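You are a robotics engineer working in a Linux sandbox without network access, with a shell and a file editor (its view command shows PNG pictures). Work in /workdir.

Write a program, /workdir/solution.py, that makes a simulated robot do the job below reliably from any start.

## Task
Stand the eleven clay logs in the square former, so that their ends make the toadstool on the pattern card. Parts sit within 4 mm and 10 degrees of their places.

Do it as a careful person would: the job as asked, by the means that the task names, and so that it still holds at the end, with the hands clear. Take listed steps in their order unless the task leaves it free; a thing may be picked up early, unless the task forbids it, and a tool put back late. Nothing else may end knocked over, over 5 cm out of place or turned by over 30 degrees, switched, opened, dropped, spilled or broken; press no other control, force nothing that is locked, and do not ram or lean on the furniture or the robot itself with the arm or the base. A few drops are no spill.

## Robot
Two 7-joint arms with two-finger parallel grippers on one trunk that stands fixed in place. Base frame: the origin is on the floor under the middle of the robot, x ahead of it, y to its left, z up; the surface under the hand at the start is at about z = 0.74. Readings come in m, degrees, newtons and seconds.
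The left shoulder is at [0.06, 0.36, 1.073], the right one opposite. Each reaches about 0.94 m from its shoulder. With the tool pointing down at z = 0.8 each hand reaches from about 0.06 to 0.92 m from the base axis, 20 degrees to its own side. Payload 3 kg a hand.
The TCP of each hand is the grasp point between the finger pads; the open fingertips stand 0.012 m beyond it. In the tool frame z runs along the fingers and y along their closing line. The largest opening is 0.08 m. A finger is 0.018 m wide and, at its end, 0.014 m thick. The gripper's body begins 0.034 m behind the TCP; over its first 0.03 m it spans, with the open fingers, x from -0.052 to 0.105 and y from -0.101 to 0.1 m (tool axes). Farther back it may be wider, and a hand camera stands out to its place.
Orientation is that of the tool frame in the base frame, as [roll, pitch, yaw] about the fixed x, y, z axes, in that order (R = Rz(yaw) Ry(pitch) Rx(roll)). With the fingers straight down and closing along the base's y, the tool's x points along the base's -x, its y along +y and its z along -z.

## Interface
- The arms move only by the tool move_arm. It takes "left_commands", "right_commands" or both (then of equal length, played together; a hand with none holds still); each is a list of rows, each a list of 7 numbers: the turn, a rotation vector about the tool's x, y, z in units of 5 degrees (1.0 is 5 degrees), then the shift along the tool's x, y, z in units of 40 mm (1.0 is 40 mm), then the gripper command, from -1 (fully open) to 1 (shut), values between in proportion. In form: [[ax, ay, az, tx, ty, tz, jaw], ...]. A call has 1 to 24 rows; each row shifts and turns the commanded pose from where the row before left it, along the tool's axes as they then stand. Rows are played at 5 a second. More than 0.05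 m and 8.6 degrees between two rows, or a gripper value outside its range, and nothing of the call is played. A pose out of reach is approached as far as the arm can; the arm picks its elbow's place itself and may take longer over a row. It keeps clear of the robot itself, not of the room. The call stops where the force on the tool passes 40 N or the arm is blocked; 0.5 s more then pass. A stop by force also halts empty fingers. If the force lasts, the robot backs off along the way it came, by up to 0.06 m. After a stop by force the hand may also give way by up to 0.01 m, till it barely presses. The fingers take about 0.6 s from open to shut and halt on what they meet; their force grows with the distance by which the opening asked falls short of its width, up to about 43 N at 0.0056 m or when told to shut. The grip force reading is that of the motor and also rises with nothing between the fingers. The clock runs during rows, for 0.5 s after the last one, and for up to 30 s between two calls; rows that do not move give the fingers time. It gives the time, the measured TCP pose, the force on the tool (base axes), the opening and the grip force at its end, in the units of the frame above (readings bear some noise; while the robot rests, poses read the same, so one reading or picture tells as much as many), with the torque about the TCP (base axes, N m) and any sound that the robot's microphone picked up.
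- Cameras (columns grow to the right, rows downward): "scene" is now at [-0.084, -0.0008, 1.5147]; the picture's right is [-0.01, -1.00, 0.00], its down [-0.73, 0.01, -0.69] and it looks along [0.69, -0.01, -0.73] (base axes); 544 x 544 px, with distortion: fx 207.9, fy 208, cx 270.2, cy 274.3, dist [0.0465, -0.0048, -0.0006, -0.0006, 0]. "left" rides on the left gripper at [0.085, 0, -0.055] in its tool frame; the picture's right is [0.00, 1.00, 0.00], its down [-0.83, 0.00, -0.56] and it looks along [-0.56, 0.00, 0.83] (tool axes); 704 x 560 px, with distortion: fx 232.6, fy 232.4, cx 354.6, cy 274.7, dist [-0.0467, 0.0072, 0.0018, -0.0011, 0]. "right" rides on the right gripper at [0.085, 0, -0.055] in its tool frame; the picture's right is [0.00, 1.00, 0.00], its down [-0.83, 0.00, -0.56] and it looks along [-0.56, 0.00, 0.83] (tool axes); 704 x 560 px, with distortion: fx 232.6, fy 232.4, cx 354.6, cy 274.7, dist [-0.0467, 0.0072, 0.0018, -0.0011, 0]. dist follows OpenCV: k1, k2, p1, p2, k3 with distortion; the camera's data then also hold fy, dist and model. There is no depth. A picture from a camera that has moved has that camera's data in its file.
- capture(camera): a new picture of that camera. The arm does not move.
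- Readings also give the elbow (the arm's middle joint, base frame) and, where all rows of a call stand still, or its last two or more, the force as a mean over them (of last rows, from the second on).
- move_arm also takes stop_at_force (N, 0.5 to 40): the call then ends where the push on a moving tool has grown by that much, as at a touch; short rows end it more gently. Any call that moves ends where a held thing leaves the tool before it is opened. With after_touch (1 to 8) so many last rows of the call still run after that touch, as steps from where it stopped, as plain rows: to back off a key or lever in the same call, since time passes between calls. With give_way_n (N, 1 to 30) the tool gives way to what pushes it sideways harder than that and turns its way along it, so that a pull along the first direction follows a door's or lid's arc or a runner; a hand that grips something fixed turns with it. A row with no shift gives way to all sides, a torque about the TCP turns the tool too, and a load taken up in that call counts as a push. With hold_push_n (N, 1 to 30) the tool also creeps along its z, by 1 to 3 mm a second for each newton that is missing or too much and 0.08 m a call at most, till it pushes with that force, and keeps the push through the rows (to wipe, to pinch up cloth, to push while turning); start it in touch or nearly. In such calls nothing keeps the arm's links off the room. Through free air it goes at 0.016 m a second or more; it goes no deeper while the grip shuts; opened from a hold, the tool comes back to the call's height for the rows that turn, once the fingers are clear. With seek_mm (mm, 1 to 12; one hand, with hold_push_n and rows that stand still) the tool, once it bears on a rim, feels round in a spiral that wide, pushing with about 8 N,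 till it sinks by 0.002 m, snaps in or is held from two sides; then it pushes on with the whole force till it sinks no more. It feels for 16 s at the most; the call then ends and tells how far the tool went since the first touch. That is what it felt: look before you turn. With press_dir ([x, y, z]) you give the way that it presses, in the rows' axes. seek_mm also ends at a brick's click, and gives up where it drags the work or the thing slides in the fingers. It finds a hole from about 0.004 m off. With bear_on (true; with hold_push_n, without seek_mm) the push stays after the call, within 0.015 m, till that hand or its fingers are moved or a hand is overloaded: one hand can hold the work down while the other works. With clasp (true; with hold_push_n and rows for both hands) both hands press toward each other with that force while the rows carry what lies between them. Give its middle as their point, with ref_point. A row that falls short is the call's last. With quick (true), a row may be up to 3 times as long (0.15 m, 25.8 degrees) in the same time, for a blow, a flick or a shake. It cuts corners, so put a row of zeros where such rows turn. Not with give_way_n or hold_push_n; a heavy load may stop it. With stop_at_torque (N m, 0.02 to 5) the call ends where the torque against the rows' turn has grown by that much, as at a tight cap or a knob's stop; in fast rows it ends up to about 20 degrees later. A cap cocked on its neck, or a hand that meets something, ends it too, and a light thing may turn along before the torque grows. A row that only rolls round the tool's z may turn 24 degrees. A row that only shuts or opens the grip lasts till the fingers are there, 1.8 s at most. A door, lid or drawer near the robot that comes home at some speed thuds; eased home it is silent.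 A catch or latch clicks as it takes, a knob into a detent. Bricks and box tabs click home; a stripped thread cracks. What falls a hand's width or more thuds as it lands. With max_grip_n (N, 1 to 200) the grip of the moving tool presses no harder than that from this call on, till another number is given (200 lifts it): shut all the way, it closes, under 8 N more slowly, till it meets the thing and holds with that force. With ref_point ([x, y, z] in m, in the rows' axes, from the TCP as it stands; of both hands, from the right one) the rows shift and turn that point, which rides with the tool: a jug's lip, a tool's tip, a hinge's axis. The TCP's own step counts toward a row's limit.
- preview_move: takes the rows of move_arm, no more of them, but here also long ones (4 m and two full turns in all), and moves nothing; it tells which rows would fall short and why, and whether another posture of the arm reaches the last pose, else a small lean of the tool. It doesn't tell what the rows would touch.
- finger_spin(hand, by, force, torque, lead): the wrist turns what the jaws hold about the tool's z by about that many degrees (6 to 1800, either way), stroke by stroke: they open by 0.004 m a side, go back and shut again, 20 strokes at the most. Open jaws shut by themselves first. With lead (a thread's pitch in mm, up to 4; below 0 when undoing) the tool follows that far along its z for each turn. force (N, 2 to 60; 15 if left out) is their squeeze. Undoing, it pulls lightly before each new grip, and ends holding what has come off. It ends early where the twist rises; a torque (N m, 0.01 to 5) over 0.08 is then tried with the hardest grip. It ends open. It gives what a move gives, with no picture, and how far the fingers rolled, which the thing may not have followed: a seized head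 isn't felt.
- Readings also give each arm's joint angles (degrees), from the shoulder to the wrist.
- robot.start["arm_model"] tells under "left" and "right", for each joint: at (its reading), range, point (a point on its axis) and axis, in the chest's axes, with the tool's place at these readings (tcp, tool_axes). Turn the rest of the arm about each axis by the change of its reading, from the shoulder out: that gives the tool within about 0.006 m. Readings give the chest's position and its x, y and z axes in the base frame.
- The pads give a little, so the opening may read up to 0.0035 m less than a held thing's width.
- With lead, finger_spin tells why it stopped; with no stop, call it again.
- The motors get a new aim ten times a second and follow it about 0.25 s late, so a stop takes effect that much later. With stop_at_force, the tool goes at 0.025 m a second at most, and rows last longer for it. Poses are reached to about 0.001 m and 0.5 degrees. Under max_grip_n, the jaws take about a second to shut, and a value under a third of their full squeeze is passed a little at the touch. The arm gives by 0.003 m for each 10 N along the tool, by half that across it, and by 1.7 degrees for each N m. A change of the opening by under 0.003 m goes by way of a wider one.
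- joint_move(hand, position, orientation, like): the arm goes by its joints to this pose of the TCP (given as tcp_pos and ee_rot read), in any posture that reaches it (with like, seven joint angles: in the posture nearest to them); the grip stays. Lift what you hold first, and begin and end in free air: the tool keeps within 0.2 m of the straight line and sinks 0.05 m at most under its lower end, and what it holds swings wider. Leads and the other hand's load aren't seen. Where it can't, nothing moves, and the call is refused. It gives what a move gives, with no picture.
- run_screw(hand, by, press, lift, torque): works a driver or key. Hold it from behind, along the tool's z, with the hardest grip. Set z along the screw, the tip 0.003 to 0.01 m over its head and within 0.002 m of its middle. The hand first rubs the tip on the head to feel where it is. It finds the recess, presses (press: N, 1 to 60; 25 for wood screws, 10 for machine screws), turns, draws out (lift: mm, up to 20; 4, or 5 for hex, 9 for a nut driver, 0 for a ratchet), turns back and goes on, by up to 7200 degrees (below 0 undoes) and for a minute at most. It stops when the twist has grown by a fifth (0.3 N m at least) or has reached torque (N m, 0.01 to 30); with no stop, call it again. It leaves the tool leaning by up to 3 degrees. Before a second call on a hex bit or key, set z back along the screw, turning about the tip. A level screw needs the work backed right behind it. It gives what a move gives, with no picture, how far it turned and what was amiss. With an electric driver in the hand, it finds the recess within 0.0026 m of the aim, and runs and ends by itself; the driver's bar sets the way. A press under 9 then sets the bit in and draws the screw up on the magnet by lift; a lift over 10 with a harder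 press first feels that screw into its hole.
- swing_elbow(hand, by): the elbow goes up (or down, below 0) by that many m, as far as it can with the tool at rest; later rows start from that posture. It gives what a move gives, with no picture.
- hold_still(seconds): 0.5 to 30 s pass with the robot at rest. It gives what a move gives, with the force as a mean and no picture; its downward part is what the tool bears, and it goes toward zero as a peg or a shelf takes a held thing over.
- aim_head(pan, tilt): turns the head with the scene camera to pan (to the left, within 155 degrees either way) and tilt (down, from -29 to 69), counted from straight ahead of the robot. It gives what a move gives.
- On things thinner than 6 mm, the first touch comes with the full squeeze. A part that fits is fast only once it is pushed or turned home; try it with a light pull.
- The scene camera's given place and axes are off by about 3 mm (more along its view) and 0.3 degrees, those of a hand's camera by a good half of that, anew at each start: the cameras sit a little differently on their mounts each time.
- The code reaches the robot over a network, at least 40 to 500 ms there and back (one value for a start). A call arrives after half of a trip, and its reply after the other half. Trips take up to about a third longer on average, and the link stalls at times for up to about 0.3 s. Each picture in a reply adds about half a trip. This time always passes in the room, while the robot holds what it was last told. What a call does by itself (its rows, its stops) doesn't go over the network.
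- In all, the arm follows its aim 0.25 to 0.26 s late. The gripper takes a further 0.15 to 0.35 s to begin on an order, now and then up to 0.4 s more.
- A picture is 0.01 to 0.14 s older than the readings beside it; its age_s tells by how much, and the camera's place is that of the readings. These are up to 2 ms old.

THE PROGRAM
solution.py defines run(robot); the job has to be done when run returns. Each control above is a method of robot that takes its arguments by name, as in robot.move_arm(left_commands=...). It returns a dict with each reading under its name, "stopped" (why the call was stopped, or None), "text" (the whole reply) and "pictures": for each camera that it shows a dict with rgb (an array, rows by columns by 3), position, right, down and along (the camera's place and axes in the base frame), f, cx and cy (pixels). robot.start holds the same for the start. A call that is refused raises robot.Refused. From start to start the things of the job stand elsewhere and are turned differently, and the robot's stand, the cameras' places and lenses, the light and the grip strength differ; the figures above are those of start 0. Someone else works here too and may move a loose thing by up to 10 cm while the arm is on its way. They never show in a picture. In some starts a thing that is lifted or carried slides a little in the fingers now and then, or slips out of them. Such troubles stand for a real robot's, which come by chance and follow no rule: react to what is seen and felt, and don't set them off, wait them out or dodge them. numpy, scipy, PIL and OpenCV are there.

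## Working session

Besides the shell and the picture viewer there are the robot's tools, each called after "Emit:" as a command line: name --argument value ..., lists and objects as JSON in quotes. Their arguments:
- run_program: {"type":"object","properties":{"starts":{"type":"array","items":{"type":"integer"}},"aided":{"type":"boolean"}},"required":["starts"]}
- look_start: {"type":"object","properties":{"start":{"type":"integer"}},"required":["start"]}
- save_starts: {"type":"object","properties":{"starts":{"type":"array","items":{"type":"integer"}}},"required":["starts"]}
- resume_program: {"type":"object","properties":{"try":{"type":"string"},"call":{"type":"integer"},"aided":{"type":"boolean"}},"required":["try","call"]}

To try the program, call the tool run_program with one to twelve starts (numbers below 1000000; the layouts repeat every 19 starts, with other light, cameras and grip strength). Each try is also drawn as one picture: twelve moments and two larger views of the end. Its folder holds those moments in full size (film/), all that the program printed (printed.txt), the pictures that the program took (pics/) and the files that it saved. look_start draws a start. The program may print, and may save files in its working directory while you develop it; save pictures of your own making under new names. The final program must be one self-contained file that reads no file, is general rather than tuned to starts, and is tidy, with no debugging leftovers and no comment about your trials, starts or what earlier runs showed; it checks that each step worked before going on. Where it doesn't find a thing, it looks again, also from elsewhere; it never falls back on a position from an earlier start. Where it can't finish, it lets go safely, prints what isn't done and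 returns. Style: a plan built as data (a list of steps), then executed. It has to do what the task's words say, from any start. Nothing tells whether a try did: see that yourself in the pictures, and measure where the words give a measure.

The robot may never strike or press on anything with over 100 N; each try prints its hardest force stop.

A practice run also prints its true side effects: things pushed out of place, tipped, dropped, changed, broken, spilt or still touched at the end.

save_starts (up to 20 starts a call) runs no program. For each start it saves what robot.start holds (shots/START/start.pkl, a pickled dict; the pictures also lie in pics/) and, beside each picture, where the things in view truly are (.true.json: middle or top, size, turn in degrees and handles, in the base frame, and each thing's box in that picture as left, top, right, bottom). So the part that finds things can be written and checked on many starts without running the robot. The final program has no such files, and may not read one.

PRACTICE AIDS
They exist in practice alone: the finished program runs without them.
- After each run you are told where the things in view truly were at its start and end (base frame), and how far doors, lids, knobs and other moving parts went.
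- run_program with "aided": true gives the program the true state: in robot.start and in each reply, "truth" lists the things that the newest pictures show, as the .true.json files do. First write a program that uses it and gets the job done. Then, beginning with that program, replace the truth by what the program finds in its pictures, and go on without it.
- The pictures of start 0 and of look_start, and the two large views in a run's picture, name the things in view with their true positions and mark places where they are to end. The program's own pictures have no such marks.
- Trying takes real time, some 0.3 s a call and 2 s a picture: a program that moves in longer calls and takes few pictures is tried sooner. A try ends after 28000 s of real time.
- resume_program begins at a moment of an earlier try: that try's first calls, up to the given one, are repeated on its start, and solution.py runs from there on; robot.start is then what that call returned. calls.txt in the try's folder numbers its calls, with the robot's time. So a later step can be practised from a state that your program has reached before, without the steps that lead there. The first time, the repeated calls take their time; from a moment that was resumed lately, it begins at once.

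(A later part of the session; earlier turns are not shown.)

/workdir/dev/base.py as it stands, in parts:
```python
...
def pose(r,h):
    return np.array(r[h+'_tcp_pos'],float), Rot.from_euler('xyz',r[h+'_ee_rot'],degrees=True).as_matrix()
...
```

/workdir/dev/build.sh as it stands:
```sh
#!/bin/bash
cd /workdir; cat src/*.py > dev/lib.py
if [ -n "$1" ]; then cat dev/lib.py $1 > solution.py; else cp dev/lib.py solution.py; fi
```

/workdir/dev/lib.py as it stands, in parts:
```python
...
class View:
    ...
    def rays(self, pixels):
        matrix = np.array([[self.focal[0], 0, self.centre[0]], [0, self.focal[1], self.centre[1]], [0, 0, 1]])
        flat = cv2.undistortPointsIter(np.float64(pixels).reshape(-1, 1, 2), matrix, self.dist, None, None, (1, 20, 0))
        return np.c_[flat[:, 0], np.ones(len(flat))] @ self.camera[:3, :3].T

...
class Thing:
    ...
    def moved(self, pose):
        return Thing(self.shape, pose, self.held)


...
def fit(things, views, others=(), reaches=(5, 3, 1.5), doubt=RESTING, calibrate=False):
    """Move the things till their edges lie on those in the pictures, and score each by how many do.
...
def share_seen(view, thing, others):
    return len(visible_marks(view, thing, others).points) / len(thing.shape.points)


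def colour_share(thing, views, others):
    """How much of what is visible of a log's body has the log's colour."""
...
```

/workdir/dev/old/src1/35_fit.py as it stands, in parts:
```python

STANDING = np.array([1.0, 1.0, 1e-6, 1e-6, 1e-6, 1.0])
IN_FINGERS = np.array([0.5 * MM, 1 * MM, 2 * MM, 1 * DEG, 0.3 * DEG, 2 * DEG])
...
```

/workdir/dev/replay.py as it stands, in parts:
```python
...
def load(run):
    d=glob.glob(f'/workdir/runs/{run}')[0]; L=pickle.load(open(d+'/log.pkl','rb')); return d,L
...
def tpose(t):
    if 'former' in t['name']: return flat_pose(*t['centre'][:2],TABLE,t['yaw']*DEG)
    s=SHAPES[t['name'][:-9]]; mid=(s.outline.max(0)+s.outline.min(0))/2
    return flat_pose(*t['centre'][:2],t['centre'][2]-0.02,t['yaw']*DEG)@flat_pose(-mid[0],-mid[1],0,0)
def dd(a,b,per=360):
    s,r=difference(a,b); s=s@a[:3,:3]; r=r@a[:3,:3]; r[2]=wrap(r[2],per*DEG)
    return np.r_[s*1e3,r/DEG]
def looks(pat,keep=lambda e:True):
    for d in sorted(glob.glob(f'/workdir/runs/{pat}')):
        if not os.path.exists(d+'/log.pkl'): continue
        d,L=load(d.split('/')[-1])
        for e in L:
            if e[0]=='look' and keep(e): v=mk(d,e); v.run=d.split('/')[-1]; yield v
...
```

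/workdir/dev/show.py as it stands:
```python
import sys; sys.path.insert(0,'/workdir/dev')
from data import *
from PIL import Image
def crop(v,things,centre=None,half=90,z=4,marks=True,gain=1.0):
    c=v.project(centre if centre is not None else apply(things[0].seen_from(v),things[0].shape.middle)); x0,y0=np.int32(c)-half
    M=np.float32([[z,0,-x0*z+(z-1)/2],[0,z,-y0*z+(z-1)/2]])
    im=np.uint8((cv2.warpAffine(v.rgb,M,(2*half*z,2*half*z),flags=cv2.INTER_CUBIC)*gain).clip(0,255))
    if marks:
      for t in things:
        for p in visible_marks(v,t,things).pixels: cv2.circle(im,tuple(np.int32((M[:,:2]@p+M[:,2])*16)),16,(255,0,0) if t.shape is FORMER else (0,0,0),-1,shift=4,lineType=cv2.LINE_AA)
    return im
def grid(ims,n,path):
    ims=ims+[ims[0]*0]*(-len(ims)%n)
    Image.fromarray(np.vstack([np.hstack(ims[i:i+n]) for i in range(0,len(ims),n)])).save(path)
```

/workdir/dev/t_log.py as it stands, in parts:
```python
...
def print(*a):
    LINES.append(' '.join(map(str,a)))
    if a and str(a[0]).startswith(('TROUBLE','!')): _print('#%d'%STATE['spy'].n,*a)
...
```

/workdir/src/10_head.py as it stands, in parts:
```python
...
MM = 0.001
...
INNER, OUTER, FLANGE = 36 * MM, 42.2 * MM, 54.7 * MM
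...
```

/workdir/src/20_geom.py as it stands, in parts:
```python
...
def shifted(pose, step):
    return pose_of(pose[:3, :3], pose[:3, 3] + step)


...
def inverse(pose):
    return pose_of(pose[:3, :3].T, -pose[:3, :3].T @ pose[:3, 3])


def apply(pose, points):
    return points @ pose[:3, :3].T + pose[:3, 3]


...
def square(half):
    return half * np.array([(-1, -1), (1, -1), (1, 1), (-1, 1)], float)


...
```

View /workdir/v/a.png

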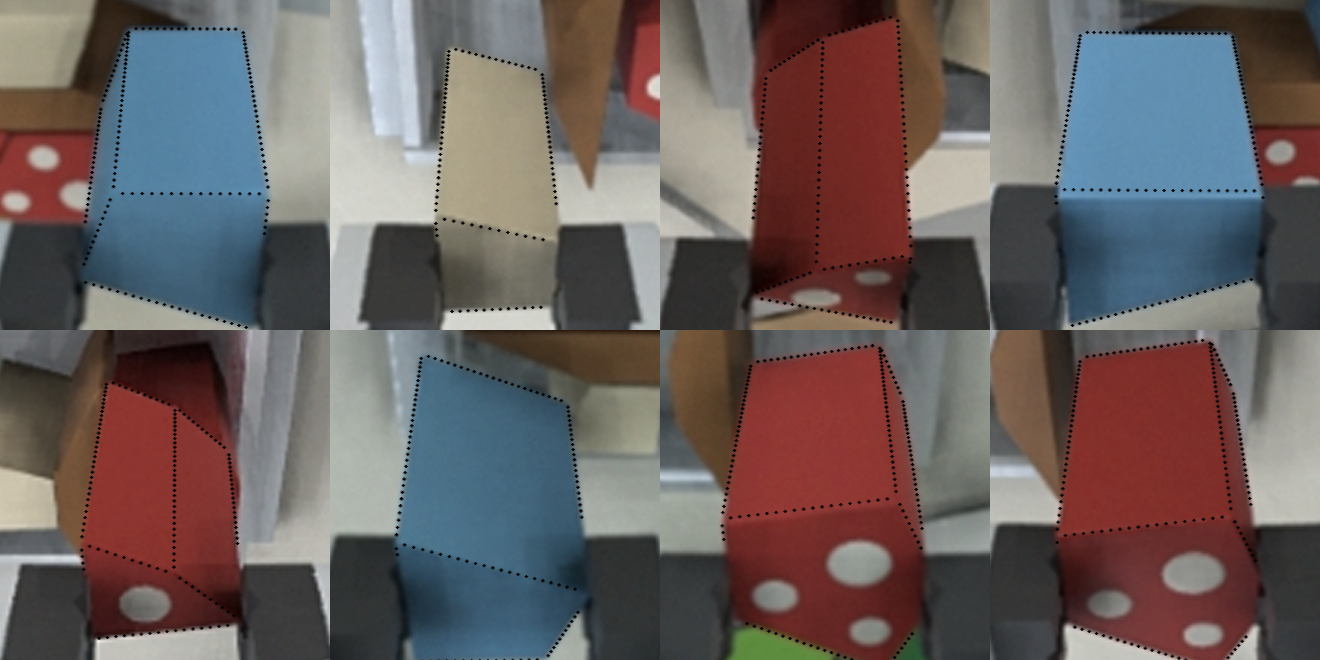

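```bash
cd /workdir && export OMP_NUM_THREADS=1 && sed -i 's/STANDING/RESTING/g' src/*.py && dev/build.sh && cat > dev/e13.py <<'E'
import sys; sys.path.insert(0,'dev')
from replay import *
R=[]
for pat in sys.argv[2:]:
  for v in looks(pat,lambda e:e[-1]!='look_around'):
    if v.former is None: continue
    for n,log in v.logs.items():
        if n not in v.truth or v.truth[n]['tilt']>1: continue
        T=tpose(v.truth[n]); d=np.linalg.norm(v.eye-log.pose[:3,3])
        if d>0.3 or np.linalg.norm(dd(T,log.pose)[:3])>6: continue
        inf=np.abs(apply(inverse(v.former.pose),log.pose[:3,3])[:2]).max()<INNER
        if inf and v.tag!='let_go' and v.n%3: continue
        if not inf and v.n%3: continue
        share=share_seen(v,log,v.things)
        a=log.moved(log.pose); fit([a],[v],v.things,(4,2.5,1.5))
        B=[a]
        if inf:
          for o in square(2.5*MM):
            b=log.moved(shifted(log.pose,np.r_[o,0])); fit([b],[v],v.things,(4,2.5,1.5)); B.append(b)
        b=max(B,key=lambda t:t.score)
        R.append((v.run,v.n,v.tag,n,inf,n==list(v.logs)[-1],d,share,a.score,np.linalg.norm(dd(T,a.pose)[:2]),b.score,np.linalg.norm(dd(T,b.pose)[:2]),colour_share(b,[v],v.things)))
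    a=v.former.moved(v.former.pose); fit([a],[v],v.things,(7,4,2.5,1.5)); t=v.truth.get('square cane former')
    if t: R.append((v.run,v.n,v.tag,'former',False,False,np.linalg.norm(v.eye-a.pose[:3,3]),share_seen(v,a,v.things),a.score,np.linalg.norm(dd(tpose(t),a.pose)[:2]),0,0,0))
pickle.dump(R,open(sys.argv[1],'wb'))
E
time (python3 dev/e13.py /tmp/r1.pkl '012*' '011*' & python3 dev/e13.py /tmp/r2.pkl '013*' '014*'; wait); cat > dev/e14.py <<'E'
import pickle,numpy as np
np.set_printoptions(precision=2,suppress=True,linewidth=200)
R=pickle.load(open('/tmp/r1.pkl','rb'))+pickle.load(open('/tmp/r2.pkl','rb'))
def rep(t,S):
    if not S: return
    A=np.array([r[6:] for r in S]); q=lambda c,p:np.percentile(A[:,c],p)
    print('%28s n=%4d'%(t,len(S)),'score',q(2,[0,2,10,50]),'err',q(3,[50,90,98,100]),'| multi',q(4,[0,2,10]),q(5,[50,90,98,100]),'col',q(6,[0,2,10]))
for lo,hi in ((0.05,0.2),(0.2,0.3),(0.3,0.45),(0.45,1)):
    for dl,dh in ((0,0.2),(0.2,0.3)):
        rep(f'table {lo}-{hi} d<{dh}',[r for r in R if r[3]!='former' and not r[4] and lo<=r[7]<hi and dl<r[6]<=dh])
for lo,hi in ((0.05,0.2),(0.2,0.3),(0.3,0.45),(0.45,1)):
    rep(f'in {lo}-{hi} let_go',[r for r in R if r[4] and lo<=r[7]<hi and r[2]=='let_go' and r[6]<0.2])
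    rep(f'in {lo}-{hi} other',[r for r in R if r[4] and lo<=r[7]<hi and r[2]!='let_go' and r[6]<0.2])
rep('newest',[r for r in R if r[4] and r[5] and r[2]=='let_go'])
for lo,hi in ((0.05,0.2),(0.2,0.3),(0.3,0.45),(0.45,1)):
    for dl,dh in ((0,0.2),(0.2,0.3)):
        rep(f'former {lo}-{hi} d<{dh}',[r for r in R if r[3]=='former' and lo<=r[7]<hi and dl<r[6]<=dh])
print([(r[0][4:],r[1],r[3],round(r[7],2),round(r[10],2),round(r[11],1),round(r[12],2)) for r in R if r[4] and r[5] and r[2]=='let_go' and (r[11]>1.8 or r[10]<0.55)])
E
python3 dev/e14.py | sed 's/np.float64//g'
```

```text
        table 0.05-0.2 d<0.2 n=  24 score [0.55 0.57 0.65 0.77] err [0.53 1.33 2.83 4.04] | multi [0.55 0.57 0.65] [0.53 1.33 2.83 4.04] col [0. 0. 0.]
        table 0.05-0.2 d<0.3 n=  36 score [0.51 0.54 0.73 0.81] err [0.68 1.38 6.51 9.3 ] | multi [0.51 0.54 0.73] [0.68 1.38 6.51 9.3 ] col [0. 0. 0.]
         table 0.2-0.3 d<0.2 n=  26 score [0.64 0.64 0.7  0.83] err [0.55 0.93 1.19 1.29] | multi [0.64 0.64 0.7 ] [0.55 0.93 1.19 1.29] col [0.   0.25 0.66]
         table 0.2-0.3 d<0.3 n=  27 score [0.62 0.65 0.78 0.86] err [0.76 1.37 2.11 2.19] | multi [0.62 0.65 0.78] [0.76 1.37 2.11 2.19] col [0.5  0.65 0.84]
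        table 0.3-0.45 d<0.2 n=  23 score [0.71 0.71 0.72 0.82] err [0.39 0.94 1.08 1.15] | multi [0.71 0.71 0.72] [0.39 0.94 1.08 1.15] col [0.77 0.83 0.94]
        table 0.3-0.45 d<0.3 n=  49 score [0.67 0.74 0.8  0.88] err [0.72 1.36 1.71 1.82] | multi [0.67 0.74 0.8 ] [0.72 1.36 1.71 1.82] col [0.65 0.72 0.82]
          table 0.45-1 d<0.2 n= 191 score [0.62 0.68 0.76 0.85] err [0.49 0.95 1.16 1.41] | multi [0.62 0.68 0.76] [0.49 0.95 1.16 1.41] col [0.33 0.92 0.95]
          table 0.45-1 d<0.3 n= 232 score [0.65 0.73 0.8  0.88] err [0.65 1.33 1.69 2.4 ] | multi [0.65 0.73 0.8 ] [0.65 1.33 1.69 2.4 ] col [0.72 0.85 0.94]
          in 0.05-0.2 let_go n= 144 score [0.14 0.24 0.35 0.71] err [ 0.91  4.76 17.34 65.08] | multi [0.22 0.41 0.49] [  0.8    3.13  10.63 144.94] col [0.   0.41 0.56]
           in 0.05-0.2 other n= 100 score [0.   0.16 0.34 0.74] err [  0.9    4.34  16.1  106.6 ] | multi [0.2  0.3  0.49] [ 0.87  2.88  7.61 19.24] col [0.   0.   0.38]
           in 0.2-0.3 let_go n= 272 score [0.14 0.3  0.51 0.75] err [ 0.74  2.38  4.13 21.99] | multi [0.31 0.46 0.62] [ 0.72  2.05  4.94 10.11] col [0.25 0.41 0.55]
            in 0.2-0.3 other n= 140 score [0.12 0.23 0.55 0.76] err [0.69 2.26 3.83 5.54] | multi [0.21 0.45 0.62] [0.65 1.8  2.6  4.  ] col [0.27 0.29 0.59]
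          in 0.3-0.45 let_go n= 266 score [0.13 0.31 0.44 0.74] err [0.64 2.37 3.78 9.42] | multi [0.4  0.49 0.58] [0.62 2.06 3.66 8.79] col [0.3  0.61 0.76]
           in 0.3-0.45 other n= 133 score [0.15 0.25 0.47 0.73] err [0.67 1.62 2.78 3.51] | multi [0.27 0.4  0.55] [0.63 1.62 3.3  4.68] col [0.44 0.58 0.73]
            in 0.45-1 let_go n= 225 score [0.24 0.4  0.6  0.76] err [0.59 1.11 3.17 5.28] | multi [0.41 0.55 0.63] [0.55 1.04 2.36 4.62] col [0.66 0.69 0.75]
             in 0.45-1 other n=  79 score [0.39 0.49 0.57 0.75] err [0.56 1.16 2.21 3.89] | multi [0.51 0.54 0.64] [0.62 1.19 2.76 3.57] col [0.53 0.63 0.78]
                      newest n= 159 score [0.34 0.41 0.63 0.81] err [0.57 1.37 2.64 9.42] | multi [0.46 0.59 0.7 ] [0.55 1.1  2.51 8.79] col [0.56 0.79 0.87]
       former 0.05-0.2 d<0.2 n=   5 score [0.58 0.58 0.58 0.68] err [0.59 0.87 0.94 0.96] | multi [0. 0. 0.] [0. 0. 0. 0.] col [0. 0. 0.]
       former 0.05-0.2 d<0.3 n=  10 score [0.36 0.37 0.44 0.56] err [2.25 3.   3.87 4.09] | multi [0. 0. 0.] [0. 0. 0. 0.] col [0. 0. 0.]
        former 0.2-0.3 d<0.2 n=   8 score [0.52 0.52 0.53 0.69] err [0.6  0.81 0.83 0.84] | multi [0. 0. 0.] [0. 0. 0. 0.] col [0. 0. 0.]
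        former 0.2-0.3 d<0.3 n=   8 score [0.44 0.45 0.46 0.56] err [1.43 2.26 2.77 2.9 ] | multi [0. 0. 0.] [0. 0. 0. 0.] col [0. 0. 0.]
       former 0.3-0.45 d<0.2 n= 113 score [0.45 0.48 0.55 0.63] err [0.49 0.99 1.14 1.29] | multi [0. 0. 0.] [0. 0. 0. 0.] col [0. 0. 0.]
       former 0.3-0.45 d<0.3 n=  30 score [0.38 0.4  0.45 0.64] err [0.67 1.69 2.43 2.54] | multi [0. 0. 0.] [0. 0. 0. 0.] col [0. 0. 0.]
         former 0.45-1 d<0.2 n= 392 score [0.49 0.52 0.58 0.66] err [0.46 0.79 1.02 1.15] | multi [0. 0. 0.] [0. 0. 0. 0.] col [0. 0. 0.]
         former 0.45-1 d<0.3 n=  24 score [0.41 0.47 0.56 0.64] err [0.65 0.95 1.48 1.65] | multi [0. 0. 0.] [0. 0. 0. 0.] col [0. 0. 0.]
[('start40', 181, 'light green', 0.37, (0.62), (5.7), 0.96), ('start12', 35, 'brown', 0.45, (0.78), (1.9), 0.97), ('start12', 67, 'cream', 0.5, (0.68), (2.7), 0.9), ('start12', 85, 'small red', 0.3, (0.46), (0.8), 0.97), ('start12', 121, 'small blue', 0.26, (0.79), (2.2), 0.95), ('start12', 138, 'large blue', 0.14, (0.78), (2.2), 0.9), ('start12', 157, 'dark green', 0.32, (0.76), (2.2), 0.97), ('start12', 173, 'light green', 0.36, (0.8), (2.4), 0.96), ('start12', 190, 'yellow', 0.14, (0.82), (2.3), 0.93), ('start12', 208, 'curved blue', 0.33, (0.75), (2.5), 0.95), ('start47', 196, 'light green', 0.32, (0.6), (8.8), 0.88)]
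real	3m38.101s
user	6m19.626s
sys	0m15.291s
```

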